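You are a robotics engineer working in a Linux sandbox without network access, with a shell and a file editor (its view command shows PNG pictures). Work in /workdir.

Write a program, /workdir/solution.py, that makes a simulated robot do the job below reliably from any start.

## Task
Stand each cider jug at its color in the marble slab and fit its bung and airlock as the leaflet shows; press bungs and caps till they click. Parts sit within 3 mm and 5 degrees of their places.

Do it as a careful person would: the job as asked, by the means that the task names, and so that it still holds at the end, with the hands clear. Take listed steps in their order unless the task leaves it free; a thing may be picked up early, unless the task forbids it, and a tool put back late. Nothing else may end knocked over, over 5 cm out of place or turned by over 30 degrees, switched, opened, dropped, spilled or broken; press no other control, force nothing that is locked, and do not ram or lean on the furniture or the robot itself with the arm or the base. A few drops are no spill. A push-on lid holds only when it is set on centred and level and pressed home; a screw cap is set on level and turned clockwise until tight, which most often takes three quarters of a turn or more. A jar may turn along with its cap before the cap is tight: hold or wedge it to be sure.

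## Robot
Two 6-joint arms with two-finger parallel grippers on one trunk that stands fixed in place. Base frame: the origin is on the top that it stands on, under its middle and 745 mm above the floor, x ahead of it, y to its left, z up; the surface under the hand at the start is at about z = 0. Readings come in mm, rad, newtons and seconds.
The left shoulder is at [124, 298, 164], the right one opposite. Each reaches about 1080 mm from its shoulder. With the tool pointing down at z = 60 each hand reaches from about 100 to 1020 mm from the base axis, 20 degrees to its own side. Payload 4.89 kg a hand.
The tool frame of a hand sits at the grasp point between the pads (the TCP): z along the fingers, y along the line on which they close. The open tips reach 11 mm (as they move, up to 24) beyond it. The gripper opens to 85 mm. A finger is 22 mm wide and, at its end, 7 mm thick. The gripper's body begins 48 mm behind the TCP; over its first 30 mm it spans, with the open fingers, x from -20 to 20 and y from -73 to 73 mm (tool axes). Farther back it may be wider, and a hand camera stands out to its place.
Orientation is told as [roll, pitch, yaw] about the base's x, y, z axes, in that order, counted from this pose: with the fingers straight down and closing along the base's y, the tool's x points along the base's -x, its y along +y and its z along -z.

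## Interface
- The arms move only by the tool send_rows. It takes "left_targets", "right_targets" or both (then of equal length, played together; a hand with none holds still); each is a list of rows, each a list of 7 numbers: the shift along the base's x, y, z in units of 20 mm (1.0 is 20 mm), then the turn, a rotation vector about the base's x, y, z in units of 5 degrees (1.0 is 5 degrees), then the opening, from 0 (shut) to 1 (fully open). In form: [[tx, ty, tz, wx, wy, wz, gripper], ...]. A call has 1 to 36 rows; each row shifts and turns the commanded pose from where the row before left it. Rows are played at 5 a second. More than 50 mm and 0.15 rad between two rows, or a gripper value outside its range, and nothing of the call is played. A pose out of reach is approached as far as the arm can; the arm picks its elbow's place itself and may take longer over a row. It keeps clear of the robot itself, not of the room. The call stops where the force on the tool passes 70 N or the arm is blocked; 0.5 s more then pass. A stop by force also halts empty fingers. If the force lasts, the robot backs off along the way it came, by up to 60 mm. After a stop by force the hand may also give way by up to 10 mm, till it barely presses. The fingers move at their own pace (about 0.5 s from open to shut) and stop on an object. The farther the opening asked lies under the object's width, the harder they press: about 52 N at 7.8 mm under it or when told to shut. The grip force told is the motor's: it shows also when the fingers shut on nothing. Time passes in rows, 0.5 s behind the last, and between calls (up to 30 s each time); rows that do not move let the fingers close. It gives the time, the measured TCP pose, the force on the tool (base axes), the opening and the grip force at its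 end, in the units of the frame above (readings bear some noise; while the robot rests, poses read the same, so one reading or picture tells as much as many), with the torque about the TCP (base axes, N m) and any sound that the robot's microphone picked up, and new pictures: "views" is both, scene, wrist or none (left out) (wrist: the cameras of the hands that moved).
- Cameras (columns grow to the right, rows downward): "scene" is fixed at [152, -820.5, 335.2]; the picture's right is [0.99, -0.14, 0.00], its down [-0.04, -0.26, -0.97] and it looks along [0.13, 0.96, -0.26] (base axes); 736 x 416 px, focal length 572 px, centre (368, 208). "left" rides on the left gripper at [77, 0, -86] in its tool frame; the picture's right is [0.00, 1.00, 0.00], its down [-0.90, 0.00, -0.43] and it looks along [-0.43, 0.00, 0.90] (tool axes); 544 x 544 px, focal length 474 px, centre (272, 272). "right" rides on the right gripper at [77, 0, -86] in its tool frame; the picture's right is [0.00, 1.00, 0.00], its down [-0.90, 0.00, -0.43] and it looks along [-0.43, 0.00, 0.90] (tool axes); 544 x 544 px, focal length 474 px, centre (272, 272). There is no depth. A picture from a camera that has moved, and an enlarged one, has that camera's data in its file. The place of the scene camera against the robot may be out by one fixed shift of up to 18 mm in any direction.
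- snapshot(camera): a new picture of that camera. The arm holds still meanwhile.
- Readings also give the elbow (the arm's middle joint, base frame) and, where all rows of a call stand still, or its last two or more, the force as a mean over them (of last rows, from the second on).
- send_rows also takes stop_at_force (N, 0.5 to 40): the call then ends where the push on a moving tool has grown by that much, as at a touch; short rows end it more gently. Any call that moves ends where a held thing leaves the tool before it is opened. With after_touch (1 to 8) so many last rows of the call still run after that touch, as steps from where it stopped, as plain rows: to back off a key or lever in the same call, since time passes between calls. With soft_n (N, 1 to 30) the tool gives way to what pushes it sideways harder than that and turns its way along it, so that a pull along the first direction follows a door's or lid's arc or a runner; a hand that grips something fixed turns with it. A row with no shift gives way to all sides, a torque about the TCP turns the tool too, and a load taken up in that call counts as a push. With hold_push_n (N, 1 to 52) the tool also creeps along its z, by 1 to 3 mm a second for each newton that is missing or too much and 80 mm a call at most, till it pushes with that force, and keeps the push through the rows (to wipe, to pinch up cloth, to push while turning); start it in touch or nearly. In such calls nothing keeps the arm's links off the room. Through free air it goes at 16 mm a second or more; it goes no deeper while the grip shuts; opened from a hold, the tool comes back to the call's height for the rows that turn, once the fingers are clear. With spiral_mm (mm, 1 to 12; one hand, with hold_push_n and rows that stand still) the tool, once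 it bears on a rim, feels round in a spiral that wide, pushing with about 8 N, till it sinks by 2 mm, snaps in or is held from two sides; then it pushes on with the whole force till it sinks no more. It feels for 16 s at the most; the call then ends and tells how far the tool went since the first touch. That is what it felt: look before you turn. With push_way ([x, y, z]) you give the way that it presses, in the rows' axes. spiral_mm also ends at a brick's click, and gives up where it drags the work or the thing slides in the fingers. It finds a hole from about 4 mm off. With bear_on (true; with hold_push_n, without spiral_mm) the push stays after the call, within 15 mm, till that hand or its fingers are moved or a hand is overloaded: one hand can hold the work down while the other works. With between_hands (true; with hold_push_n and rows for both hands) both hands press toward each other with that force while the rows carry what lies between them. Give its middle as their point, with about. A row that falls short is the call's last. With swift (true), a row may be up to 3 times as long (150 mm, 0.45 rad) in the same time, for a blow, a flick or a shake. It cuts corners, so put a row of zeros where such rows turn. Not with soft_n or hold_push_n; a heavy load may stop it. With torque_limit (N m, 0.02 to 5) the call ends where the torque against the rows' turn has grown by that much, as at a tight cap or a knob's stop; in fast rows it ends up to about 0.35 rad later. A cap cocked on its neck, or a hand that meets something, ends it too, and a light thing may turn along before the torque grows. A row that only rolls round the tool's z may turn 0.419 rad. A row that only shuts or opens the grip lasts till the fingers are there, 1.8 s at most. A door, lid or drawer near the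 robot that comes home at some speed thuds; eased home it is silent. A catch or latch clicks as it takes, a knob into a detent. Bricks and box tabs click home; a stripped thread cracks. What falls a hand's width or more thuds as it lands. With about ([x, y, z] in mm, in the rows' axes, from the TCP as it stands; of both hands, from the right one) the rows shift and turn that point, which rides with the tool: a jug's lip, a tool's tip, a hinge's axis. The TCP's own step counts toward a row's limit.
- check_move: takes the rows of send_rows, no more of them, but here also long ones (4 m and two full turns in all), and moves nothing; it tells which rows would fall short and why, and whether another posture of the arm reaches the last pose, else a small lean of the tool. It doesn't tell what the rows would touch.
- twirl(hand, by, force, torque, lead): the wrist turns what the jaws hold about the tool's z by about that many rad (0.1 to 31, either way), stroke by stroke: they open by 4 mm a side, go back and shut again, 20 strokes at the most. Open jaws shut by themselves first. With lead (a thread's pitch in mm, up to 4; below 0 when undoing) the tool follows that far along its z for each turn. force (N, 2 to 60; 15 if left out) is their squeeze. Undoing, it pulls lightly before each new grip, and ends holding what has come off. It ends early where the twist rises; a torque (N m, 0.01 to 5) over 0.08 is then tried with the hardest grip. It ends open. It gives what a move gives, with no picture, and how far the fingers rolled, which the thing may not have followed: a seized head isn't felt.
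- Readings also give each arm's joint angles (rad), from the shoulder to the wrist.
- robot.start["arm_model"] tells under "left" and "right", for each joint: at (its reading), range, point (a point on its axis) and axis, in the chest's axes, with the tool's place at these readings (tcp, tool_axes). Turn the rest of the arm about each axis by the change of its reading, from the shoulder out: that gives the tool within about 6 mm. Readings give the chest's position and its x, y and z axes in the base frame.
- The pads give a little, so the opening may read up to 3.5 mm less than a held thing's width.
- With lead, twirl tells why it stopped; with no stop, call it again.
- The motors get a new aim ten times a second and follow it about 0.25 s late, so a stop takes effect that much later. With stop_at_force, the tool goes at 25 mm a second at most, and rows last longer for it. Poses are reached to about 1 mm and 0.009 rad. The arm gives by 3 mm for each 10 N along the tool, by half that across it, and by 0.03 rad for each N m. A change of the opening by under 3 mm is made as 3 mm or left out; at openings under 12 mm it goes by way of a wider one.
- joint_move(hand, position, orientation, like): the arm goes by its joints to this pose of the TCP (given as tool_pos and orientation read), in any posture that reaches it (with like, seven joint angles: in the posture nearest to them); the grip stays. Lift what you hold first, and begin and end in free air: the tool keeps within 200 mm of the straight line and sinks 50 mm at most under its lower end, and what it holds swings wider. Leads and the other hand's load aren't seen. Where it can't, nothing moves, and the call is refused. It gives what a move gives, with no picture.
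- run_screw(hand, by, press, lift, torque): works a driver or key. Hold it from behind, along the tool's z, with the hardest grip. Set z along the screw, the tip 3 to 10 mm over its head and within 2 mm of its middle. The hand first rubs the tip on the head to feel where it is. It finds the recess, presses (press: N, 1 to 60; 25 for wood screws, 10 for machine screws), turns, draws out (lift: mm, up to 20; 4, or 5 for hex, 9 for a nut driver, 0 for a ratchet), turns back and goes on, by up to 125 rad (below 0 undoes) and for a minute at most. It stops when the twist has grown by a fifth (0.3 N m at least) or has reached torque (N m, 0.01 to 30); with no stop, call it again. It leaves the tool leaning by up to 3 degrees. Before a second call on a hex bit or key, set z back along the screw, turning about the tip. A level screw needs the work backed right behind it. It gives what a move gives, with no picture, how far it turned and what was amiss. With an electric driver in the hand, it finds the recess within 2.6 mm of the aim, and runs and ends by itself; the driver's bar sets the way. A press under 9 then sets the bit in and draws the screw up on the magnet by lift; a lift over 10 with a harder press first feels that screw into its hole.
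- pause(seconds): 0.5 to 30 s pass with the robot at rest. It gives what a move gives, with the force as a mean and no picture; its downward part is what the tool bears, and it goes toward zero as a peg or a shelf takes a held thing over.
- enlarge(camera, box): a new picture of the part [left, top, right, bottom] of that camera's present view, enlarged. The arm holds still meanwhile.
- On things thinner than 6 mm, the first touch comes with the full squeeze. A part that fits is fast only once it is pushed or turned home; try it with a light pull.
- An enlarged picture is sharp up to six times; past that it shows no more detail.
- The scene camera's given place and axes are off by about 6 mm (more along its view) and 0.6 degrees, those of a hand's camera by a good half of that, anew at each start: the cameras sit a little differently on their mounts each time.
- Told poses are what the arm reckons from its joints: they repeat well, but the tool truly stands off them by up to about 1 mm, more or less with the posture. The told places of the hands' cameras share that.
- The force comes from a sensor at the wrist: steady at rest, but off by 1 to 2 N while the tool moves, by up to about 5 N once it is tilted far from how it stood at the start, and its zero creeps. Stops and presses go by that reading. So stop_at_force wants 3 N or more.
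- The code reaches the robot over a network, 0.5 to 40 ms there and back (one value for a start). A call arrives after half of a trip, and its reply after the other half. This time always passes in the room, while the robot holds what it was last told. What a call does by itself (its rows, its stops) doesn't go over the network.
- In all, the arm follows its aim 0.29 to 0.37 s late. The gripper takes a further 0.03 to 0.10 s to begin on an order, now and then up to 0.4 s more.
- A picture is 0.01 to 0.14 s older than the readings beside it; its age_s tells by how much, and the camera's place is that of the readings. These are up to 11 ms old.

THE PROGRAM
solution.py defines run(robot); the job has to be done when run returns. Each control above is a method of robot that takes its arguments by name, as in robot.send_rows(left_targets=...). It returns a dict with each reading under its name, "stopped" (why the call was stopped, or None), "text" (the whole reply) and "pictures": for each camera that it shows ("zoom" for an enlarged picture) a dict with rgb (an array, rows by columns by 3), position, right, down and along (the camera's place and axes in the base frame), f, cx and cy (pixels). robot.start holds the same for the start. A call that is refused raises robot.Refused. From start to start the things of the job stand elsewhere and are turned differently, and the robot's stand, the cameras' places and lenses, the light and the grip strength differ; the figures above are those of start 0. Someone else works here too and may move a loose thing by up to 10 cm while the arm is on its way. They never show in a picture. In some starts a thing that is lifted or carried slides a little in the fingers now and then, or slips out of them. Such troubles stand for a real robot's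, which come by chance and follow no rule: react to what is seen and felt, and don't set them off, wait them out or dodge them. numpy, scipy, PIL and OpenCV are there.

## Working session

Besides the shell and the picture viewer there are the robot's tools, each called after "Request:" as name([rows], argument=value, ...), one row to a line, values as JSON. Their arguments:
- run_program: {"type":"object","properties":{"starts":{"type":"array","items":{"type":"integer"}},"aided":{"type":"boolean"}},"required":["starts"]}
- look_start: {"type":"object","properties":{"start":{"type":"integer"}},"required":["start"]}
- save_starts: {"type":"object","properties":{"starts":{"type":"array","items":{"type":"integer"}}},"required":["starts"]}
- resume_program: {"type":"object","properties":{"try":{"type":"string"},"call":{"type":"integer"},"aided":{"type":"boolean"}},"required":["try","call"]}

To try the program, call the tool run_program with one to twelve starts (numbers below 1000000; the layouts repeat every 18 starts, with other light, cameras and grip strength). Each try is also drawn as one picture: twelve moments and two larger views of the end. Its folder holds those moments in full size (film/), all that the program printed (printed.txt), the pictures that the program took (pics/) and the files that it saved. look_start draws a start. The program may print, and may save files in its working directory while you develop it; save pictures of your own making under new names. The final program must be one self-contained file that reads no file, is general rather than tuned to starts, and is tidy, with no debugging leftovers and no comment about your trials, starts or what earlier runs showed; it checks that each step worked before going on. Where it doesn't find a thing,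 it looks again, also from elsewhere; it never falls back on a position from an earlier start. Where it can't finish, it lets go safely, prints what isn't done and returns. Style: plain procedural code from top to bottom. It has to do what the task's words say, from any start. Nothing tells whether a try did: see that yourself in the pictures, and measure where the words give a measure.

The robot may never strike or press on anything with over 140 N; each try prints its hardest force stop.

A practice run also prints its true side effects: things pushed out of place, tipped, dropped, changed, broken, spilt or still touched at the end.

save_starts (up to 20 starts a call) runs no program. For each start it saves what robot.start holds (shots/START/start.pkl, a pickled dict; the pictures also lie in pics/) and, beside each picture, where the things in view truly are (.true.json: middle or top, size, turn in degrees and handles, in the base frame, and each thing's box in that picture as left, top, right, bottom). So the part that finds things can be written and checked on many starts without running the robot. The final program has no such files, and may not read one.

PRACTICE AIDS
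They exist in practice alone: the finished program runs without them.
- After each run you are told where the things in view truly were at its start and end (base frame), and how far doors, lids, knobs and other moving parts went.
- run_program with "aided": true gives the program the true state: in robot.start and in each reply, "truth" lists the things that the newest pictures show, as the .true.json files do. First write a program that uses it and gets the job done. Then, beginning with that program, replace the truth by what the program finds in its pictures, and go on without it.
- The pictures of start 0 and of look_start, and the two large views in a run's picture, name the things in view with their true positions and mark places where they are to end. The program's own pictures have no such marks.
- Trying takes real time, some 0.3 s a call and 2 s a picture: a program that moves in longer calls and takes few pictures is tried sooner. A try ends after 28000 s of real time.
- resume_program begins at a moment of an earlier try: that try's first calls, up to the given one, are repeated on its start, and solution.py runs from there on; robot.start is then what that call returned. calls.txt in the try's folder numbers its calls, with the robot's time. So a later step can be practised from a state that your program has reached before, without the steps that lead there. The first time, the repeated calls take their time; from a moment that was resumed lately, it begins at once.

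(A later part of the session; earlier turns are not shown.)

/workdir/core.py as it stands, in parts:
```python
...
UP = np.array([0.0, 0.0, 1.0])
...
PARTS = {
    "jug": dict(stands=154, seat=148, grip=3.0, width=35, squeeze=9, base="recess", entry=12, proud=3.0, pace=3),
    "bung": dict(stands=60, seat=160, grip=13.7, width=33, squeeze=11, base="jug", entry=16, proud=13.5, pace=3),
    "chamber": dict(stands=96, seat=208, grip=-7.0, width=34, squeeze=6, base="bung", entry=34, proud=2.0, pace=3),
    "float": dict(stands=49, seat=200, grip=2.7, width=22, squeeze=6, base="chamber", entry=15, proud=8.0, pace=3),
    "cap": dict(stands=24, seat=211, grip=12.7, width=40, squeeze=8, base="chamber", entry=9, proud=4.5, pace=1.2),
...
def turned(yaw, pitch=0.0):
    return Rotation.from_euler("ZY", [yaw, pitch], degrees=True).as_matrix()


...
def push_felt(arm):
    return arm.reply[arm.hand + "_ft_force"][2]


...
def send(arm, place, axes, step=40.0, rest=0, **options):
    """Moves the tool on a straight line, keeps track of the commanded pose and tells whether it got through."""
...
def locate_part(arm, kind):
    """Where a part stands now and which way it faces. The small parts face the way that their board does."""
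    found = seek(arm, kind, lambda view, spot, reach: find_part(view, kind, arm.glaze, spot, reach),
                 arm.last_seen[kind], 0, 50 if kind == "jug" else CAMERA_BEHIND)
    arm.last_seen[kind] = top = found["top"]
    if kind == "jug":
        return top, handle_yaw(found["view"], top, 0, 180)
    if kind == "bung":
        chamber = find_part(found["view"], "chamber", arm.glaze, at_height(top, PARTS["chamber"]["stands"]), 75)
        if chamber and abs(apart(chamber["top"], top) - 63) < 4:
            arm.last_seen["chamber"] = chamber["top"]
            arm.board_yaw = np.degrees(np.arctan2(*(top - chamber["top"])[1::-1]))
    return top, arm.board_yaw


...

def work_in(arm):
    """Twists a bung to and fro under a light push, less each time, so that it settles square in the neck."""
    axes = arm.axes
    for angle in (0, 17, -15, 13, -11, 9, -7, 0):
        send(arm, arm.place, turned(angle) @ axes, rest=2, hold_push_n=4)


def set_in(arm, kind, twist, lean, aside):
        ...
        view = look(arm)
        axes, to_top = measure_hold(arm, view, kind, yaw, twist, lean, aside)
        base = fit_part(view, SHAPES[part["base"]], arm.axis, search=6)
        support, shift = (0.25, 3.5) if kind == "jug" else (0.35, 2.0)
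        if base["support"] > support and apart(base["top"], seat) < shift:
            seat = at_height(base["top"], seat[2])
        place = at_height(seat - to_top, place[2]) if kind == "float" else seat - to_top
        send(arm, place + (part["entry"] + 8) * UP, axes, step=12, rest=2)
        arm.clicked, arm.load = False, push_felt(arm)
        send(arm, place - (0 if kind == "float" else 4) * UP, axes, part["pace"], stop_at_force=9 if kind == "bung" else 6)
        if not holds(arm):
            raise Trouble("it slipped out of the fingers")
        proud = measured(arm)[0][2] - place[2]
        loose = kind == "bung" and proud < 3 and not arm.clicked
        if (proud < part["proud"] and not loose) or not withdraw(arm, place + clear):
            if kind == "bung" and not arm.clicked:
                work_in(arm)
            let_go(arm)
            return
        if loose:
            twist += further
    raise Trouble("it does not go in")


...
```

```bash
cd /workdir && cat x5.py mk.sh mkexp2.py devtail.py; cat by2.py rep.py | head -120
```

```text
def _run(robot):
    arm=_arm(robot); arm.opening=22; h=arm.hand; _T['kind']='bung'; arm.taken=(arm.place,arm.axes)
    p,ax=measured(arm); lean=abs(round(np.degrees(np.arcsin(ax[2,0]))/4)*4); yaw=np.degrees(np.arctan2(-ax[0,1],ax[1,1]))
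    def st():
        look(arm); B,J=_true('bung',p)[1],_true('jug',p)[1]
        return int((B['yaw']-J['yaw']+45)%90-45),int(B['foot_top_z'][1]-160),int(J['yaw']-S['yaw']),int(J['centre'][2])
    for height in (15,13.5,12,10.5):
      for off in (0,-11,11,6,-6):
        rel,_,j,jz=st(); yaw+=off-rel
        if jz>78 or abs(j)>35: return
        place,axes=grasp_pose('bung',at_height(arm.axis,160),yaw,lean,0)
        move(arm,place+48*UP,axes)
        view=look(arm); axes,to_top=measure_hold(arm,view,'bung',yaw,45,lean,0)
        arm.axis=fit_part(view,SHAPES['jug'],at_height(arm.axis,148),search=6)['top']
        place=at_height(arm.axis,160)-to_top
        send(arm,place+24*UP,axes,step=12,rest=2); load=push_felt(arm)
        ok=send(arm,place+height*UP,axes,3,stop_at_force=9); F=push_felt(arm)-load
        for a in (17,-15,13,-11,9,-7,0): send(arm,arm.place,turned(a)@axes,rest=2)
        _say('RES h',height,'off',off,ok,'F %.0f %.0f'%(F,push_felt(arm)-load),st())
        for k in range(40):
            if arm.place[2]>place[2]+18: break
            send(arm,arm.place+(1.2 if push_felt(arm)-load>-2 else 0)*UP,turned(5*(-1)**k)@axes)
        move(arm,place+48*UP,axes,step=10)
cd /workdir; cat core.py devtail.py > solution.py; python3 -m py_compile solution.py
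# experiment build: state of one arm rebuilt from a run's log (truth), then exp_tail.py's run
import pickle,sys,numpy as np
from h1 import true
L=pickle.load(open('/workdir/runs/%s/log.pkl'%sys.argv[1],'rb')); h=sys.argv[2]
R=[r for r in L if r['hand']==h]; m=R[-1]['mount']
seen={}
for r in R:
    k=r['tag'].split(' ')[0]
    if r['tag'].endswith(' take') and k not in seen:
        seen[k]=true(r,k,np.array(r[h+'_tool_pos']))[0].tolist(); by=true(r,k,np.array(r[h+'_tool_pos']))[1]['yaw'] if k=='chamber' else locals().get('by')
s,t=true(R[0],'slab',[300,80])
S=dict(mount=list(map(float,m)),seen=seen,by=by,slab=s.tolist(),yaw=t['yaw'],hand=h)
open('/workdir/solution.py','w').write(open('/workdir/core.py').read()+open('/workdir/devtail.py').read()+'S=%r\n'%S+'''
def _arm(robot):
    arm=make_arm(robot,S['hand']); arm.mount=np.array(S['mount']); arm.glaze='blue' if S['hand']=='left' else 'brown'
    arm.slab={'top':np.array(S['slab']),'yaw':S['yaw']}; arm.board_yaw=S['by']
    arm.last_seen={k:at_height(S['seen']['jug']-np.array([55,45,0]),p['stands']) for k,p in PARTS.items()}
    arm.last_seen.update({k:np.array(v) for k,v in S['seen'].items()})
    arm.axis=arm.slab['top']+recess_offset(arm,S['yaw']); arm.opening=arm.reply[arm.hand+'_gripper_width']
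    return arm
'''+open('/workdir/'+sys.argv[3]).read())
print(S)


# ================= DEV HARNESS (logging only) =================
import pickle as _pickle, sys as _sys, time as _time
_F=open('out.txt','w'); _LOG=[]; _T={'t':0,'truth':[],'kind':'','pics':0}
def _say(*a): print(f"[{_T['t']:.0f}]",*a,file=_F,flush=True)
def _r(x): return np.round(np.asarray(x,float),1).tolist()
_NM={'jug':'stoneware','bung':'bung','chamber':'chamber','float':'float','cap':'airlock cap','slab':'slab'}
def _true(kind,near):
    c=[t for t in _T['truth'] if _NM[kind] in t['name']]
    if not c: return None,None
    t=min(c,key=lambda t:apart(t['centre'],near))
    return np.array([*t['centre'][:2],t['foot_top_z'][1]])-(heading(t['yaw']) if kind=='jug' else 0),t
def _cmp(kind,top):
    p,t=_true(kind,top)
    return '' if t is None else f"err {_r(top-p)} tyaw {t['yaw']} tilt {t['tilt']}"
class _Robot:
    def __init__(s,r): s.r=r; s.start=r.start; s.Refused=r.Refused
    def __getattr__(s,n):
        def f(**k):
            r=getattr(s.r,n)(**k)
            _T['t']=r.get('t',_T['t']); _T['truth']=r.get('truth',_T['truth']); _T['calls']=_T.get('calls',0)+1
            if n=='send_rows':
                ex=[l[:100] for l in r['text'].split('\n') if not l.startswith(('left_','right_','chest','t:','head pan','left joints','right joints','stops so far')) and 'as much as was asked' not in l]
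                if ex: _say('   !!',ex)
            if r.get('pictures'):
                st=[f.f_code.co_name for f in _frames()]
                for h,p in r['pictures'].items():
                    _LOG.append({**{a:b for a,b in r.items() if a!='pictures'},**({a:b for a,b in _T['arms'][h].reply.items() if a.startswith(h)} if h in _T.get('arms',{}) else {}),'hand':h,'tag':_T['kind']+' '+'/'.join({'place_part':'check_fitted','set_in':'measure_hold'}.get(x,x) for x in st[::-1] if (x!='place_part' or not {'take','set_in'}&set(st)) and (x!='set_in' or 'locate_seat' not in st) and x in('calibrate','survey','locate_part','take','locate_seat','set_in','place_part','press_home','align_handle','centre_float')),'call':_T['calls'],'mount':_T.get('arms',{}).get(h) and _T['arms'][h].mount,'pictures':{h:{**p,'rgb':cv2.imencode('.jpg',p['rgb'],[1,97,cv2.IMWRITE_JPEG_SAMPLING_FACTOR,cv2.IMWRITE_JPEG_SAMPLING_FACTOR_444])[1]}}})
            return r
        return f
def _frames():
    f=_sys._getframe()
    while f: yield f; f=f.f_back
def _wrap(name,after):
    fn=globals()[name]
    def w(*a,**k):
        out=fn(*a,**k); after(out,*a); return out
    w.__name__=name
    globals()[name]=w
_wrap('make_arm',lambda o,*a:_T.setdefault('arms',{}).update({o.hand:o}))
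_wrap('solve_mount',lambda o,*a:_say('mount',_r(o[0][:3]),np.degrees(o[0][3:]).round(2),round(o[1],2),len(a[0])))
_wrap('seek',lambda o,arm,name,*a:_say(f'#{len(_LOG)-1} seek',name,_r(o['top']),'sup %.2f'%o['support'],_cmp(name.split()[0],o['top']),round(o.get('yaw',0),1) or ''))
_wrap('choose_grasp',lambda o,arm,kind,top,facing:_say('grasp',[int(x) for x in o],'facing %.1f'%facing))
_wrap('handle_yaw',lambda o,v,top,*a:_say('handle %.1f'%o,_cmp('jug',top)))
def _hold(o,arm,view,kind,yaw,twist,lean,aside):
    p=measured(arm)[0]; n=-grasp_pose(kind,np.zeros(3),yaw,lean,aside)[0]
    _say(f'#{len(_LOG)-1} hold: slide',_r((o[1]-n)@turned(yaw)),'turn',_r(Rotation.from_matrix(o[0]@tool_axes(yaw,lean).T).as_rotvec(degrees=True)),'sup %.2f'%_T['sup'],'w',arm.reply[arm.hand+'_gripper_width'],_cmp(kind,p+o[1]))
_wrap('measure_hold',_hold)
_wrap('fit_part',lambda o,*a:_T.update(sup=max(o['support'],_T.get('sup',0))))
_wrap('look',lambda o,*a:_T.update(sup=0))
def _sf(o,view,kind,top):
    if _sys._getframe(2).f_code.co_name in('take','see_seated'): _say(f'#{len(_LOG)-1} close',_r(o['top']-top),'sup %.2f'%o['support'],_cmp(_T['kind'],o['top']))
_wrap('fit_standing',_sf)
_send=send
def send(arm,place,axes,step=40.0,rest=0,**o):
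    out=_send(arm,place,axes,step,rest,**o); r=arm.reply; h=arm.hand
    if o.get('stop_at_force') and (not out or o['stop_at_force']!=8): _say('  guard',o['stop_at_force'],'through' if out else 'stopped','off',_r(measured(arm)[0]-place),'F',r[h+'_ft_force'])
    if _sys._getframe(1).f_code.co_name=='press_home' and not o:
        _T['F']=_T.get('F',[])+[round(push_felt(arm))]
        if arm.clicked or not out: _say('  press',_T.pop('F'),'z',r[h+'_tool_pos'][2],arm.clicked)
    return out
_attempt=attempt
def attempt(arm,step,*a):
    if step.__name__=='place_part': _T['kind']=a[0]; _say('=====',arm.hand,a[0],'call',_T.get('calls'))
    return _attempt(arm,step,*a)
_wrap('withdraw',lambda o,arm,*a:_say('WITHDRAW',o))
_wrap('align_handle',lambda o,arm,*a:_say('slab yaw %.1f sup %.2f'%(arm.slab['yaw'],arm.slab['support'])))
_print=print
def print(*a,**k):
    if not k: _say('PRINT',*a)
    _print(*a,**k)
_run=run
def run(robot):
    try: _run(_Robot(robot))
    finally: _pickle.dump(_LOG,open('log.pkl','wb'))
def _fp(o,view,kind,top,*a):
    if _sys._getframe(2).f_code.co_name=='set_in': _say('  base',_r(o['top']-top),'s %.2f'%o['support'])
_wrap('fit_part',_fp)
_wrap('apart',lambda o,a,b:_sys._getframe(2).f_code.co_name=='centre_float' and _say('  float off',_r((b-a)[:2]),'true',_r((_true('float',a)[0]-_true('chamber',a)[0])[:2]) if _T['truth'] and _true('float',a)[1] and _true('chamber',a)[1] else ''))
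import glob,pickle,sys,numpy as np
from h1 import *
for d in sorted(sum([glob.glob('runs/'+a) for a in sys.argv[1:]],[])):
    L=pickle.load(open(d+'/log.pkl','rb'))
    for h in ('left','right'):
        R=[r for r in L if r['hand']==h]
        tk=[r for r in R if r['tag']=='bung take']; ho=[r for r in R if r['tag']=='bung measure_hold']; al=[r for r in R if r['tag'].startswith('chamber') and 'locate_seat' in r['tag']]
        if not(tk and ho and al): continue
        def rel(r):
            p,ax=pose(r); yaw=np.degrees(np.arctan2(-ax[0,1],ax[1,1])); b,t=true(r,'bung',p); return wrap(t['yaw']-yaw+45+45)%90-45,((b-p)@turned(yaw)).round(1),t
        a,_,_=rel(tk[-1]); b,s,t=rel(ho[-1]); p=pose(al[-1])[0]
        e=true(al[-1],'bung',p); j=true(al[-1],'jug',e[0])[1]; sl=true(al[-1],'slab',p)[1]
        x=(e[1]['yaw']-j['yaw']+45)%90-45
        if abs(x)>=3 or abs(b-a)>2.5 or abs(s[2]+13.7)>2.2: print(d[5:],h,'take %.0f hold %.0f'%(a,b),s,'| hold-slab',t['yaw']-sl['yaw'],'end-jug',x,'jug-slab',j['yaw']-sl['yaw'])
        else: print('.',end='')
import sys,glob,re
for d in sorted(sum([glob.glob('runs/'+a+'*') for a in sys.argv[1:]],[])):
    T=open(d+'/out.txt').read().split('\n'); print('##',d[5:]); ctx=''
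    for l in T:
        if '=====' in l: ctx=' '.join(l.split()[2:4])
        m=re.search(r'sup ([\d.]+)',l); odd=False
        if m and float(m.group(1))<(0.5 if 'slab yaw' not in l else 0.55): odd=True
        m=re.search(r'slide \[(.*?)\] turn \[(.*?)\]',l)
        if m and (max(abs(float(x)) for x in m.group(1).split(','))>2.5 or abs(float(m.group(2).split(',')[2]))>2): odd=True
        m=re.search(r'err \[(.*?)\]',l)
        if m and max(abs(float(x)) for x in m.group(1).split(','))>2.6 and 'seek slab' not in l: odd=True
        m=re.search(r'tilt (\d+)',l)
        if m and int(m.group(1))>1: odd=True
        if 'PRINT' in l and 'Both' not in l or 'WITHDRAW' in l or '!!' in l and not l.endswith("['heard: snap']"): odd=True
        if odd: print(ctx,l[:170])
    print('  peak',[max(eval(m)) for m in re.findall(r'press (\[.*?\])','\n'.join(T))],'handles',len(re.findall(r"\] handle",'\n'.join(T))))
```

```bash
cd /workdir && grep -h RES runs/054*/out.txt runs/055*/out.txt; grep -h -A1 "guard 9" runs/049*/out.txt | grep guard | head -30
```

```text
[169] RES h 15 off 0 True F -0 -1 (0, 16, 0, 77)
[189] RES h 15 off -11 True F 1 0 (-11, 15, 0, 77)
[210] RES h 15 off 11 True F 1 -0 (11, 15, 0, 77)
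[230] RES h 15 off 6 True F -0 -1 (6, 14, 0, 77)
[250] RES h 15 off -6 True F -1 -0 (-6, 14, 0, 77)
[272] RES h 13.5 off 0 True F 0 0 (-5, 13, -17, 77)
[293] RES h 13.5 off -11 True F 3 -1 (2, 12, -30, 77)
[316] RES h 13.5 off 11 True F 5 -0 (-1, 12, -18, 77)
[338] RES h 13.5 off 6 True F -0 -0 (0, 13, -12, 77)
[360] RES h 13.5 off -6 True F -0 -0 (-4, 13, -14, 77)
[381] RES h 12 off 0 True F 2 -0 (-1, 12, -13, 77)
[405] RES h 12 off -11 True F 6 -0 (0, 11, -24, 77)
[431] RES h 12 off 11 True F -0 -1 (11, 14, -24, 77)
[454] RES h 12 off 6 True F 3 -0 (-1, 13, -17, 77)
[477] RES h 12 off -6 True F 3 -1 (-1, 12, -22, 77)
[501] RES h 10.5 off 0 True F 5 -0 (-2, 10, -20, 77)
[532] RES h 10.5 off -11 True F 8 -0 (-2, 10, -28, 77)
[561] RES h 10.5 off 11 True F 7 0 (0, 10, -17, 77)
[592] RES h 10.5 off 6 True F 5 2 (-1, 11, -17, 77)
[619] RES h 10.5 off -6 True F 5 -0 (0, 9, -23, 77)
[248] RES h 15 off 0 True F -0 0 (0, 16, -2, 77)
[267] RES h 15 off -11 True F 0 -1 (-3, 15, -2, 77)
[287] RES h 15 off 11 True F -1 -1 (11, 16, -2, 77)
[306] RES h 15 off 6 True F 1 0 (6, 15, -2, 77)
[326] RES h 15 off -6 True F -1 0 (-6, 14, -2, 77)
[345] RES h 13.5 off 0 True F 0 0 (0, 13, -2, 77)
[366] RES h 13.5 off -11 True F -1 -1 (-11, 13, -2, 77)
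[389] RES h 13.5 off 11 True F 0 0 (10, 13, 0, 77)
[410] RES h 13.5 off 6 True F -1 -1 (-1, 13, 10, 77)
[431] RES h 13.5 off -6 True F 2 1 (-1, 14, 17, 77)
[451] RES h 12 off 0 True F 3 0 (-1, 12, 17, 77)
[475] RES h 12 off -11 True F 7 0 (-2, 11, 8, 77)
[499] RES h 12 off 11 True F 3 -0 (2, 12, 17, 77)
[523] RES h 12 off 6 True F 4 -0 (4, 11, 20, 77)
[547] RES h 12 off -6 True F 4 0 (1, 11, 14, 77)
[571] RES h 10.5 off 0 True F 5 -0 (1, 9, 14, 77)
[604] RES h 10.5 off -11 True F 8 -0 (3, 9, -3, 77)
[635] RES h 10.5 off 11 True F 8 -0 (-1, 9, 10, 77)
[669] RES h 10.5 off 6 True F 5 0 (0, 9, 12, 77)
[701] RES h 10.5 off -6 True F 4 -1 (1, 10, 6, 77)
[224]   guard 9 stopped off [-0.1, 0.1, 13.5] F [0.1, 0.0, -0.7]
[244]   guard 5 stopped off [0.7, -0.0, 17.3] F [0.4, 0.1, 0.4]
[159]   guard 9 stopped off [-0.2, 0.4, 11.7] F [0.2, -0.2, -4.0]
[180]   guard 5 stopped off [0.4, -0.3, 10.4] F [0.0, 0.1, 1.1]
[223]   guard 9 stopped off [0.4, 0.2, 13.7] F [-0.4, 0.2, -0.8]
[244]   guard 5 stopped off [0.6, 0.2, 16.3] F [-0.2, 1.0, 0.7]
[155]   guard 9 stopped off [0.7, 0.5, 14.8] F [-0.2, -1.6, -2.2]
[175]   guard 5 stopped off [0.8, -0.3, 16.2] F [0.1, 0.4, 1.5]
[244]   guard 9 stopped off [0.3, -0.2, 13.2] F [0.5, 0.3, -0.9]
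[264]   guard 5 stopped off [0.0, 0.6, 12.4] F [0.2, -0.4, 0.7]
[150]   guard 9 stopped off [0.4, 0.2, 11.9] F [0.8, -0.3, -5.1]
[170]   guard 5 stopped off [-0.3, 0.3, 10.2] F [0.9, -0.2, 0.0]
[211]   guard 9 stopped off [-0.0, 0.2, 12.1] F [0.4, 1.3, -2.2]
[231]   guard 5 stopped off [0.3, 0.3, 10.9] F [-0.4, 0.3, 1.1]
[163]   guard 9 stopped off [0.2, -0.2, 8.2] F [0.5, 0.1, 0.0]
[184]   guard 5 stopped off [0.1, -0.0, 9.4] F [0.1, 0.5, 2.0]
[237]   guard 9 stopped off [0.4, -0.5, 8.0] F [0.3, 0.3, 0.2]
[258]   guard 5 stopped off [0.4, -0.2, 9.5] F [-0.3, 0.0, 1.2]
[174]   guard 9 stopped off [-0.0, 0.1, 9.8] F [-0.2, -0.3, 1.5]
[195]   guard 5 stopped off [0.1, -0.1, 10.2] F [0.1, 0.0, 1.6]
[249]   guard 9 stopped off [0.3, 0.2, 13.4] F [0.0, -0.6, -0.9]
[270]   guard 5 stopped off [-0.1, -0.5, 16.6] F [0.1, -0.4, 0.2]
[155]   guard 9 stopped off [-0.8, -0.3, 8.8] F [0.0, -0.5, -1.1]
[176]   guard 5 stopped off [-0.0, -0.0, 8.9] F [-0.1, -0.2, 0.8]
[216]   guard 9 stopped off [0.2, -0.3, 13.3] F [0.9, 0.3, -1.2]
[237]   guard 5 stopped off [-0.4, 0.3, 11.3] F [0.6, -0.3, 1.3]
[172]   guard 9 stopped off [0.3, 0.1, 13.8] F [1.3, -0.5, -0.7]
[192]   guard 5 stopped off [0.2, -0.2, 15.9] F [0.7, -0.7, 1.2]
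[236]   guard 9 stopped off [-0.5, 0.1, 8.5] F [0.5, 1.6, -0.8]
[257]   guard 5 stopped off [0.5, 0.6, 8.9] F [1.3, -0.5, -0.2]
```

```bash
cd /workdir && cp core.py core_055.py && python3 - <<'EOF'
s=open('core.py').read()
old='''def work_in(arm):
    """Twists a bung to and fro under a light push, less each time, so that it settles square in the neck."""
    axes = arm.axes
    for angle in (0, 17, -15, 13, -11, 9, -7, 0):
        send(arm, arm.place, turned(angle) @ axes, rest=2, hold_push_n=4)
'''
new='''def work_in(arm, place):
    """Lowers a bung just into the neck and twists it to and fro, less each time, so that it settles square."""
    axes = arm.axes
    send(arm, place, axes, PARTS["bung"]["pace"], stop_at_force=9)
    if arm.place[2] < place[2] + 3:
        for angle in (17, -15, 13, -11, 9, -7, 0):
            send(arm, arm.place, turned(angle) @ axes, rest=2)
'''
assert old in s; s=s.replace(old,new)
old='''        arm.clicked, arm.load = False, push_felt(arm)
'''
new=old+'''        if kind == "bung":
            work_in(arm, place + 10.5 * UP)
'''
assert old in s; s=s.replace(old,new)
old='''            if kind == "bung" and not arm.clicked:
                work_in(arm)
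'''
assert old in s; s=s.replace(old,'')
open('core.py','w').write(s)
EOF
./mk.sh; diff core_055.py core.py
```

```text
651,652c651,652
< def work_in(arm):
<     """Twists a bung to and fro under a light push, less each time, so that it settles square in the neck."""
---
> def work_in(arm, place):
>     """Lowers a bung just into the neck and twists it to and fro, less each time, so that it settles square."""
654,655c654,657
<     for angle in (0, 17, -15, 13, -11, 9, -7, 0):
<         send(arm, arm.place, turned(angle) @ axes, rest=2, hold_push_n=4)
---
>     send(arm, place, axes, PARTS["bung"]["pace"], stop_at_force=9)
>     if arm.place[2] < place[2] + 3:
>         for angle in (17, -15, 13, -11, 9, -7, 0):
>             send(arm, arm.place, turned(angle) @ axes, rest=2)
679a682,683
>         if kind == "bung":
>             work_in(arm, place + 10.5 * UP)
686,687d689
<             if kind == "bung" and not arm.clicked:
<                 work_in(arm)
```

Request:
run_program(starts=[104,105,106,107,108,109,110,111], aided=true)

```text
start 104: the program ran to its end; ended at 495 s after 431 calls; force stops 0; side effects: none; picture: runs/056_start104/film.png
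truly, at the start (base frame, mm): marble jug slab middle [301.0, 43.0, 9.0], turned -115.0 degrees; brown stoneware jug middle [370.0, -196.0, 83.0], turned -55.0 degrees; airlock chamber middle [270.0, -172.0, 55.0], turned -90.0 degrees; airlock float middle [370.0, -300.0, 31.0], turned -90.0 degrees; blue stoneware jug middle [373.0, 383.0, 83.0], turned -54.0 degrees; airlock chamber middle [273.0, 405.0, 55.0], turned -89.0 degrees; airlock float middle [375.0, 278.0, 31.0], turned -89.0 degrees; rubber bung middle [270.0, -235.0, 46.0], turned -90.0 degrees; airlock cap middle [275.0, -308.0, 18.0], turned -90.0 degrees; rubber bung middle [274.0, 342.0, 46.0], turned -89.0 degrees; airlock cap middle [280.0, 269.0, 18.0], turned -89.0 degrees; airlock leaflet middle [597.0, -5.0, 133.0], turned -91.0 degrees; brown jug board middle [325.0, -240.0, 24.0], turned -90.0 degrees
truly, at the end (base frame, mm): marble jug slab middle [301.0, 43.0, 9.0], turned -115.0 degrees; brown stoneware jug middle [324.0, 92.0, 77.0], turned -114.0 degrees; airlock chamber middle [324.0, 93.0, 167.0], turned -115.0 degrees; blue stoneware jug middle [278.0, -8.0, 77.0], turned -114.0 degrees; airlock cap middle [324.0, 93.0, 205.0], turned -115.0 degrees; rubber bung middle [278.0, -7.0, 146.0], turned -115.0 degrees; airlock cap middle [279.0, -7.0, 205.0], turned -115.0 degrees; small green t-shirt middle [317.0, -526.0, 32.0], its own corners (two of the hem, then the upper outer ends) [[241.0, -531.0, 2.0], [311.0, -523.0, 1.0], [370.0, -620.0, 1.0], [264.0, -456.0, 1.0]], the middle of its top edge [409.0, -552.0, 2.0], 20% lying open; blue jug board middle [328.0, 337.0, 24.0], turned -89.0 degrees; brown jug board middle [325.0, -240.0, 24.0], turned -90.0 degrees
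Both jugs stand in the slab with bungs and airlocks fitted.

start 105: the program ran to its end; ended at 526 s after 436 calls; force stops 0; side effects: none; picture: runs/056_start105/film.png
truly, at the start (base frame, mm): marble jug slab middle [268.0, 108.0, 9.0], turned -65.0 degrees; brown stoneware jug middle [370.0, -146.0, 83.0], turned -55.0 degrees; airlock chamber middle [270.0, -122.0, 55.0], turned -90.0 degrees; airlock float middle [370.0, -250.0, 31.0], turned -90.0 degrees; blue stoneware jug middle [374.0, 438.0, 83.0], turned -61.0 degrees; airlock chamber middle [277.0, 471.0, 55.0], turned -96.0 degrees; airlock float middle [364.0, 334.0, 31.0], turned -96.0 degrees; rubber bung middle [270.0, -185.0, 46.0], turned -90.0 degrees; airlock cap middle [275.0, -258.0, 18.0], turned -90.0 degrees; rubber bung middle [270.0, 408.0, 46.0], turned -96.0 degrees; airlock cap middle [268.0, 335.0, 18.0], turned -96.0 degrees; airlock leaflet middle [576.0, 8.0, 133.0], turned -98.0 degrees; blue jug board middle [325.0, 398.0, 24.0], turned -96.0 degrees; brown jug board middle [325.0, -190.0, 24.0], turned -90.0 degrees
truly, at the end (base frame, mm): marble jug slab middle [268.0, 108.0, 9.0], turned -65.0 degrees; brown stoneware jug middle [245.0, 159.0, 77.0], turned -65.0 degrees; blue stoneware jug middle [293.0, 56.0, 77.0], turned -66.0 degrees; airlock chamber middle [293.0, 56.0, 167.0], turned -66.0 degrees; airlock float middle [292.0, 56.0, 182.0], turned -66.0 degrees; airlock cap middle [245.0, 160.0, 205.0], turned -64.0 degrees; rubber bung middle [292.0, 56.0, 146.0], turned -67.0 degrees; airlock cap middle [293.0, 56.0, 205.0], turned -65.0 degrees; small green t-shirt middle [317.0, -476.0, 32.0], its own corners (two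 of the hem, then the upper outer ends) [[241.0, -481.0, 2.0], [311.0, -473.0, 1.0], [370.0, -570.0, 1.0], [264.0, -406.0, 1.0]], the middle of its top edge [409.0, -502.0, 2.0], 20% lying open; blue jug board middle [325.0, 398.0, 24.0], turned -96.0 degrees
Both jugs stand in the slab with bungs and airlocks fitted.

start 106: the program ran to its end; ended at 500 s after 425 calls; force stops 0; side effects: none; picture: runs/056_start106/film.png
truly, at the start (base frame, mm): marble jug slab middle [336.0, 52.0, 9.0], turned -58.0 degrees; brown stoneware jug middle [371.0, -198.0, 83.0], turned -59.0 degrees; airlock chamber middle [273.0, -167.0, 55.0], turned -94.0 degrees; blue stoneware jug middle [363.0, 384.0, 83.0], turned -63.0 degrees; airlock chamber middle [266.0, 421.0, 55.0], turned -98.0 degrees; airlock float middle [349.0, 281.0, 31.0], turned -98.0 degrees; rubber bung middle [269.0, -230.0, 46.0], turned -94.0 degrees; rubber bung middle [258.0, 358.0, 46.0], turned -98.0 degrees; airlock cap middle [253.0, 285.0, 18.0], turned -98.0 degrees; airlock leaflet middle [590.0, 71.0, 133.0], turned -94.0 degrees; blue jug board middle [312.0, 346.0, 24.0], turned -98.0 degrees; brown jug board middle [323.0, -239.0, 24.0], turned -94.0 degrees; uncapped bottle middle [800.0, -450.0, 230.0], turned 0.0 degrees
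truly, at the end (base frame, mm): marble jug slab middle [336.0, 52.0, 9.0], turned -58.0 degrees; brown stoneware jug middle [308.0, 98.0, 77.0], turned -58.0 degrees; airlock chamber middle [307.0, 99.0, 167.0], turned -58.0 degrees; airlock float middle [308.0, 100.0, 182.0], turned -59.0 degrees; blue stoneware jug middle [366.0, 4.0, 77.0], turned -58.0 degrees; airlock chamber middle [366.0, 4.0, 167.0], turned -58.0 degrees; airlock float middle [367.0, 5.0, 182.0], turned -59.0 degrees; rubber bung middle [307.0, 99.0, 146.0], turned -58.0 degrees; airlock cap middle [307.0, 99.0, 205.0], turned -58.0 degrees; rubber bung middle [366.0, 5.0, 146.0], turned -59.0 degrees; airlock cap middle [366.0, 4.0, 205.0], turned -58.0 degrees; small green t-shirt middle [318.0, -526.0, 32.0], its own corners (two of the hem, then the upper outer ends) [[241.0, -531.0, 2.0], [311.0, -523.0, 1.0], [370.0, -620.0, 1.0], [264.0, -456.0, 1.0]], the middle of its top edge [409.0, -551.0, 2.0], 20% lying open; blue jug board middle [312.0, 347.0, 24.0], turned -98.0 degrees; brown jug board middle [323.0, -239.0, 24.0], turned -94.0 degrees
Both jugs stand in the slab with bungs and airlocks fitted.

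start 107: the program ran to its end; ended at 531 s after 439 calls; force stops 0; side effects: none; picture: runs/056_start107/film.png
truly, at the start (base frame, mm): marble jug slab middle [271.0, 129.0, 9.0], turned -71.0 degrees; brown stoneware jug middle [367.0, -138.0, 83.0], turned -53.0 degrees; airlock chamber middle [266.0, -118.0, 55.0], turned -88.0 degrees; airlock float middle [371.0, -242.0, 31.0], turned -88.0 degrees; blue stoneware jug middle [371.0, 454.0, 83.0], turned -55.0 degrees; airlock chamber middle [270.0, 478.0, 55.0], turned -90.0 degrees; airlock float middle [370.0, 350.0, 31.0], turned -90.0 degrees; rubber bung middle [269.0, -181.0, 46.0], turned -88.0 degrees; airlock cap middle [276.0, -254.0, 18.0], turned -88.0 degrees; rubber bung middle [270.0, 415.0, 46.0], turned -90.0 degrees; airlock cap middle [275.0, 342.0, 18.0], turned -90.0 degrees; airlock leaflet middle [605.0, 95.0, 133.0], turned -87.0 degrees; brown jug board middle [324.0, -184.0, 24.0], turned -88.0 degrees; blue jug board middle [325.0, 410.0, 24.0], turned -90.0 degrees
truly, at the end (base frame, mm): marble jug slab middle [271.0, 129.0, 9.0], turned -71.0 degrees; brown stoneware jug middle [254.0, 180.0, 77.0], turned -72.0 degrees; airlock chamber middle [254.0, 181.0, 167.0], turned -71.0 degrees; airlock float middle [254.0, 182.0, 182.0], turned -72.0 degrees; blue stoneware jug middle [289.0, 77.0, 77.0], turned -71.0 degrees; airlock chamber middle [290.0, 77.0, 168.0], turned -71.0 degrees; airlock float middle [290.0, 77.0, 182.0], turned -77.0 degrees; airlock cap middle [254.0, 181.0, 205.0], turned -71.0 degrees; rubber bung middle [289.0, 77.0, 147.0], turned -72.0 degrees; airlock cap middle [290.0, 77.0, 206.0], turned -72.0 degrees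; small green t-shirt middle [317.0, -476.0, 32.0], its own corners (two of the hem, then the upper outer ends) [[241.0, -481.0, 2.0], [311.0, -473.0, 1.0], [370.0, -570.0, 1.0], [264.0, -406.0, 1.0]], the middle of its top edge [409.0, -502.0, 2.0], 20% lying open
Both jugs stand in the slab with bungs and airlocks fitted.

start 108: the program ran to its end; ended at 504 s after 429 calls; force stops 0; side effects: none; picture: runs/056_start108/film.png
truly, at the start (base frame, mm): marble jug slab middle [269.0, 53.0, 9.0], turned -85.0 degrees; brown stoneware jug middle [370.0, -196.0, 83.0], turned -55.0 degrees; airlock chamber middle [270.0, -172.0, 55.0], turned -90.0 degrees; airlock float middle [370.0, -300.0, 31.0], turned -90.0 degrees; blue stoneware jug middle [367.0, 395.0, 83.0], turned -50.0 degrees; airlock chamber middle [265.0, 410.0, 55.0], turned -85.0 degrees; airlock float middle [375.0, 291.0, 31.0], turned -85.0 degrees; rubber bung middle [270.0, -235.0, 46.0], turned -90.0 degrees; airlock cap middle [275.0, -308.0, 18.0], turned -90.0 degrees; rubber bung middle [270.0, 348.0, 46.0], turned -85.0 degrees; airlock cap middle [281.0, 275.0, 18.0], turned -85.0 degrees; airlock leaflet middle [608.0, 93.0, 133.0], turned -86.0 degrees; brown jug board middle [325.0, -240.0, 24.0], turned -90.0 degrees; uncapped bottle middle [800.0, -450.0, 230.0], turned 0.0 degrees
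truly, at the end (base frame, mm): marble jug slab middle [269.0, 53.0, 9.0], turned -85.0 degrees; brown stoneware jug middle [263.0, 108.0, 77.0], turned -84.0 degrees; blue stoneware jug middle [273.0, -3.0, 77.0], turned -86.0 degrees; airlock chamber middle [273.0, -2.0, 167.0], turned -86.0 degrees; airlock float middle [273.0, -2.0, 182.0], turned -86.0 degrees; airlock cap middle [264.0, 109.0, 205.0], turned -85.0 degrees; rubber bung middle [273.0, -2.0, 146.0], turned -88.0 degrees; airlock cap middle [273.0, -2.0, 205.0], turned -86.0 degrees; small green t-shirt middle [317.0, -526.0, 32.0], its own corners (two of the hem, then the upper outer ends) [[241.0, -531.0, 2.0], [311.0, -523.0, 1.0], [370.0, -620.0, 1.0], [264.0, -456.0, 1.0]], the middle of its top edge [409.0, -552.0, 2.0], 20% lying open; blue jug board middle [326.0, 347.0, 24.0], turned -86.0 degrees; brown jug board middle [325.0, -240.0, 24.0], turned -90.0 degrees
Both jugs stand in the slab with bungs and airlocks fitted.

start 109: the program ran to its end; ended at 512 s after 427 calls; force stops 0; side effects: none; picture: runs/056_start109/film.png
truly, at the start (base frame, mm): marble jug slab middle [328.0, 62.0, 9.0], turned -65.0 degrees; brown stoneware jug middle [370.0, -196.0, 83.0], turned -55.0 degrees; airlock chamber middle [270.0, -172.0, 55.0], turned -90.0 degrees; blue stoneware jug middle [374.0, 387.0, 83.0], turned -57.0 degrees; airlock chamber middle [274.0, 414.0, 55.0], turned -92.0 degrees; airlock float middle [370.0, 282.0, 31.0], turned -92.0 degrees; rubber bung middle [270.0, -235.0, 46.0], turned -90.0 degrees; rubber bung middle [272.0, 351.0, 46.0], turned -92.0 degrees; airlock cap middle [274.0, 278.0, 18.0], turned -92.0 degrees; airlock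 leaflet middle [591.0, 9.0, 133.0], turned -99.0 degrees; brown jug board middle [325.0, -240.0, 24.0], turned -90.0 degrees; blue jug board middle [327.0, 344.0, 24.0], turned -92.0 degrees
truly, at the end (base frame, mm): marble jug slab middle [328.0, 62.0, 9.0], turned -65.0 degrees; brown stoneware jug middle [306.0, 112.0, 77.0], turned -64.0 degrees; airlock chamber middle [306.0, 113.0, 167.0], turned -65.0 degrees; airlock float middle [306.0, 113.0, 182.0], turned -65.0 degrees; blue stoneware jug middle [351.0, 10.0, 77.0], turned -67.0 degrees; airlock chamber middle [352.0, 10.0, 167.0], turned -65.0 degrees; airlock float middle [352.0, 10.0, 182.0], turned -65.0 degrees; rubber bung middle [305.0, 112.0, 146.0], turned -66.0 degrees; airlock cap middle [306.0, 113.0, 205.0], turned -65.0 degrees; rubber bung middle [351.0, 10.0, 146.0], turned -68.0 degrees; airlock cap middle [352.0, 9.0, 205.0], turned -65.0 degrees; small green t-shirt middle [317.0, -526.0, 32.0], its own corners (two of the hem, then the upper outer ends) [[241.0, -531.0, 2.0], [311.0, -523.0, 1.0], [370.0, -620.0, 1.0], [264.0, -456.0, 1.0]], the middle of its top edge [409.0, -552.0, 2.0], 20% lying open; blue jug board middle [327.0, 344.0, 24.0], turned -92.0 degrees; brown jug board middle [325.0, -240.0, 24.0], turned -90.0 degrees
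Both jugs stand in the slab with bungs and airlocks fitted.

start 110: the program ran to its end; ended at 515 s after 414 calls; force stops 0; side effects: none; picture: runs/056_start110/film.png
truly, at the start (base frame, mm): marble jug slab middle [270.0, 65.0, 9.0], turned -80.0 degrees; brown stoneware jug middle [375.0, -194.0, 83.0], turned -57.0 degrees; airlock chamber middle [276.0, -166.0, 55.0], turned -92.0 degrees; airlock float middle [370.0, -298.0, 31.0], turned -92.0 degrees; blue stoneware jug middle [362.0, 389.0, 83.0], turned -54.0 degrees; airlock chamber middle [261.0, 410.0, 55.0], turned -89.0 degrees; airlock float middle [364.0, 284.0, 31.0], turned -89.0 degrees; rubber bung middle [273.0, -229.0, 46.0], turned -92.0 degrees; rubber bung middle [263.0, 347.0, 46.0], turned -89.0 degrees; airlock cap middle [269.0, 274.0, 18.0], turned -89.0 degrees; airlock leaflet middle [608.0, -68.0, 133.0], turned -89.0 degrees; brown jug board middle [328.0, -236.0, 24.0], turned -92.0 degrees; blue jug board middle [318.0, 343.0, 24.0], turned -89.0 degrees
truly, at the end (base frame, mm): marble jug slab middle [270.0, 65.0, 9.0], turned -80.0 degrees; brown stoneware jug middle [261.0, 120.0, 77.0], turned -80.0 degrees; airlock chamber middle [261.0, 121.0, 167.0], turned -81.0 degrees; airlock float middle [260.0, 120.0, 182.0], turned -82.0 degrees; blue stoneware jug middle [280.0, 9.0, 77.0], turned -79.0 degrees; airlock chamber middle [280.0, 10.0, 167.0], turned -80.0 degrees; airlock float middle [282.0, 9.0, 182.0], turned -87.0 degrees; rubber bung middle [261.0, 120.0, 146.0], turned -80.0 degrees; airlock cap middle [261.0, 121.0, 205.0], turned -80.0 degrees; rubber bung middle [280.0, 10.0, 146.0], turned -80.0 degrees;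 airlock cap middle [281.0, 10.0, 205.0], turned -81.0 degrees; small green t-shirt middle [317.0, -526.0, 32.0], its own corners (two of the hem, then the upper outer ends) [[241.0, -531.0, 2.0], [311.0, -523.0, 1.0], [370.0, -620.0, 1.0], [264.0, -456.0, 1.0]], the middle of its top edge [409.0, -552.0, 2.0], 20% lying open; blue jug board middle [318.0, 343.0, 24.0], turned -89.0 degrees; brown jug board middle [328.0, -236.0, 24.0], turned -92.0 degrees
Both jugs stand in the slab with bungs and airlocks fitted.

start 111: the program ran to its end; ended at 475 s after 409 calls; force stops 0; side effects: none; picture: runs/056_start111/film.png
truly, at the start (base frame, mm): marble jug slab middle [315.0, 88.0, 9.0], turned -79.0 degrees; brown stoneware jug middle [366.0, -191.0, 83.0], turned -51.0 degrees; airlock chamber middle [264.0, -174.0, 55.0], turned -86.0 degrees; airlock float middle [373.0, -296.0, 31.0], turned -86.0 degrees; blue stoneware jug middle [367.0, 418.0, 83.0], turned -52.0 degrees; airlock chamber middle [265.0, 437.0, 55.0], turned -87.0 degrees; airlock float middle [371.0, 314.0, 31.0], turned -87.0 degrees; rubber bung middle [269.0, -237.0, 46.0], turned -86.0 degrees; airlock cap middle [278.0, -310.0, 18.0], turned -86.0 degrees; rubber bung middle [268.0, 374.0, 46.0], turned -87.0 degrees; airlock cap middle [277.0, 301.0, 18.0], turned -87.0 degrees; airlock leaflet middle [586.0, 59.0, 133.0], turned -101.0 degrees; blue jug board middle [324.0, 372.0, 24.0], turned -87.0 degrees; brown jug board middle [324.0, -239.0, 24.0], turned -86.0 degrees
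truly, at the end (base frame, mm): marble jug slab middle [315.0, 88.0, 9.0], turned -79.0 degrees; brown stoneware jug middle [305.0, 142.0, 77.0], turned -77.0 degrees; airlock chamber middle [305.0, 142.0, 167.0], turned -79.0 degrees; blue stoneware jug middle [324.0, 33.0, 77.0], turned -77.0 degrees; airlock chamber middle [325.0, 34.0, 167.0], turned -79.0 degrees; rubber bung middle [305.0, 142.0, 146.0], turned -79.0 degrees; airlock cap middle [305.0, 143.0, 205.0], turned -79.0 degrees; rubber bung middle [324.0, 34.0, 146.0], turned -79.0 degrees; airlock cap middle [325.0, 34.0, 205.0], turned -79.0 degrees; small green t-shirt middle [317.0, -526.0, 32.0], its own corners (two of the hem, then the upper outer ends) [[241.0, -531.0, 2.0], [311.0, -523.0, 1.0], [370.0, -620.0, 1.0], [264.0, -456.0, 1.0]], the middle of its top edge [409.0, -552.0, 2.0], 20% lying open; blue jug board middle [324.0, 372.0, 24.0], turned -87.0 degrees; brown jug board middle [324.0, -239.0, 24.0], turned -86.0 degrees
Both jugs stand in the slab with bungs and airlocks fitted.
```

```bash
cd /workdir && python3 rep.py 056; python3 by2.py '056*'; echo; grep -h "cap in the slab\|seek cap" runs/056*/out.txt | grep -v "^$" | awk 'NR%2==0' | head -40
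```

```text
## 056_start104
  peak [36, 22, 27, 20] handles 11
## 056_start105
  peak [34, 36, 28, 13] handles 11
## 056_start106
left float [359] #57 seek float in the slab [368.8, 5.1, 200.0] sup 0.73 err [2.8, 0.1, 0.0] tyaw -59.0 tilt 0 
left float [359] #57 close [0.0, 0.0, 0.0] sup 0.68 err [2.8, 0.1, 0.0] tyaw -59.0 tilt 0
left float [360] #58 seek float in the slab [368.7, 5.3, 200.0] sup 0.73 err [2.7, 0.3, 0.0] tyaw -59.0 tilt 0 
  peak [39, 23, 15, 25] handles 10
## 056_start107
right chamber [343] #52 hold: slide [0.5, -0.2, 4.3] turn [0.0, 0.0, 0.0] sup 0.82 w 32.8 err [0.7, -0.3, -0.5] tyaw -71.0 tilt 0
  peak [27, 19, 15, 24] handles 12
## 056_start108
  peak [26, 22, 27, 19] handles 11
## 056_start109
left jug [79] #20 hold: slide [-0.6, 1.1, -4.3] turn [0.0, 0.0, -1.0] sup 0.65 w 34.0 err [-1.2, -0.2, -0.1] tyaw -64.0 tilt 0
right jug [117] #26 hold: slide [-0.2, 0.2, -3.5] turn [0.0, 0.0, 0.0] sup 0.74 w 34.0 err [0.5, -1.0, 0.9] tyaw -65.0 tilt 0
left cap [431] #70 hold: slide [0.2, -0.3, 3.3] turn [0.0, 0.0, 1.0] sup 0.86 w 38.9 err [0.5, -1.0, -0.6] tyaw -66.0 tilt 0
  peak [26, 28, 25, 24] handles 11
## 056_start110
left chamber [286] #45 hold: slide [-0.2, -1.1, 3.2] turn [0.0, 0.0, 0.0] sup 0.70 w 32.7 err [-0.9, -0.9, 0.2] tyaw -80.0 tilt 1
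  peak [17, 22, 16, 25] handles 10
## 056_start111
  peak [21, 37, 23, 14] handles 10
......056_start107 left take -0 hold -7 [ -0.2   0.9 -14.6] | hold-slab -7.0 end-jug -1.0 jug-slab 0.0
056_start107 right take -1 hold -9 [ -0.9  -0.2 -13.8] | hold-slab -9.0 end-jug 5.0 jug-slab -1.0
........
[443] #72 seek cap in the slab [277.3, -8.4, 211.0] sup 0.96 err [-1.7, -0.4, 0.0] tyaw -115.0 tilt 0 
[492] #78 seek cap in the slab [324.7, 91.8, 211.0] sup 0.89 err [0.7, -1.2, 0.0] tyaw -115.0 tilt 0 
[471] #72 seek cap in the slab [293.2, 54.6, 211.0] sup 0.84 err [0.2, -1.4, 0.0] tyaw -65.0 tilt 0 
[522] #78 seek cap in the slab [246.0, 159.4, 211.0] sup 0.90 err [1.0, -0.6, 0.0] tyaw -64.0 tilt 0 
[445] #71 seek cap in the slab [368.3, 4.2, 211.0] sup 0.74 err [2.3, 0.2, 0.0] tyaw -58.0 tilt 0 
[497] #77 seek cap in the slab [308.4, 99.1, 211.0] sup 0.92 err [1.4, 0.1, 0.0] tyaw -58.0 tilt 0 
[475] #73 seek cap in the slab [291.9, 76.4, 211.0] sup 0.89 err [0.9, -0.6, -1.0] tyaw -72.0 tilt 1 
[527] #79 seek cap in the slab [254.7, 180.8, 211.0] sup 0.97 err [0.7, -0.2, 0.0] tyaw -71.0 tilt 0 
[450] #72 seek cap in the slab [274.6, -1.3, 211.0] sup 0.96 err [1.6, 0.7, 0.0] tyaw -86.0 tilt 0 
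[501] #78 seek cap in the slab [263.4, 108.8, 211.0] sup 0.93 err [-0.6, -0.2, 0.0] tyaw -85.0 tilt 0 
[456] #71 seek cap in the slab [352.1, 8.6, 211.0] sup 0.86 err [0.1, -0.4, -1.0] tyaw -65.0 tilt 1 
[508] #77 seek cap in the slab [307.9, 112.4, 211.0] sup 0.91 err [1.9, -0.6, 0.0] tyaw -65.0 tilt 1 
[458] #71 seek cap in the slab [280.3, 8.6, 211.0] sup 0.89 err [-0.7, -1.4, -1.0] tyaw -81.0 tilt 1 
[512] #77 seek cap in the slab [261.1, 120.4, 211.0] sup 0.96 err [0.1, -0.6, 0.0] tyaw -80.0 tilt 0 
[423] #68 seek cap in the slab [325.7, 33.2, 211.0] sup 0.83 err [0.7, -0.8, 0.0] tyaw -79.0 tilt 0 
[471] #74 seek cap in the slab [305.7, 142.3, 211.0] sup 0.76 err [0.7, -0.7, 0.0] tyaw -79.0 tilt 0 
```

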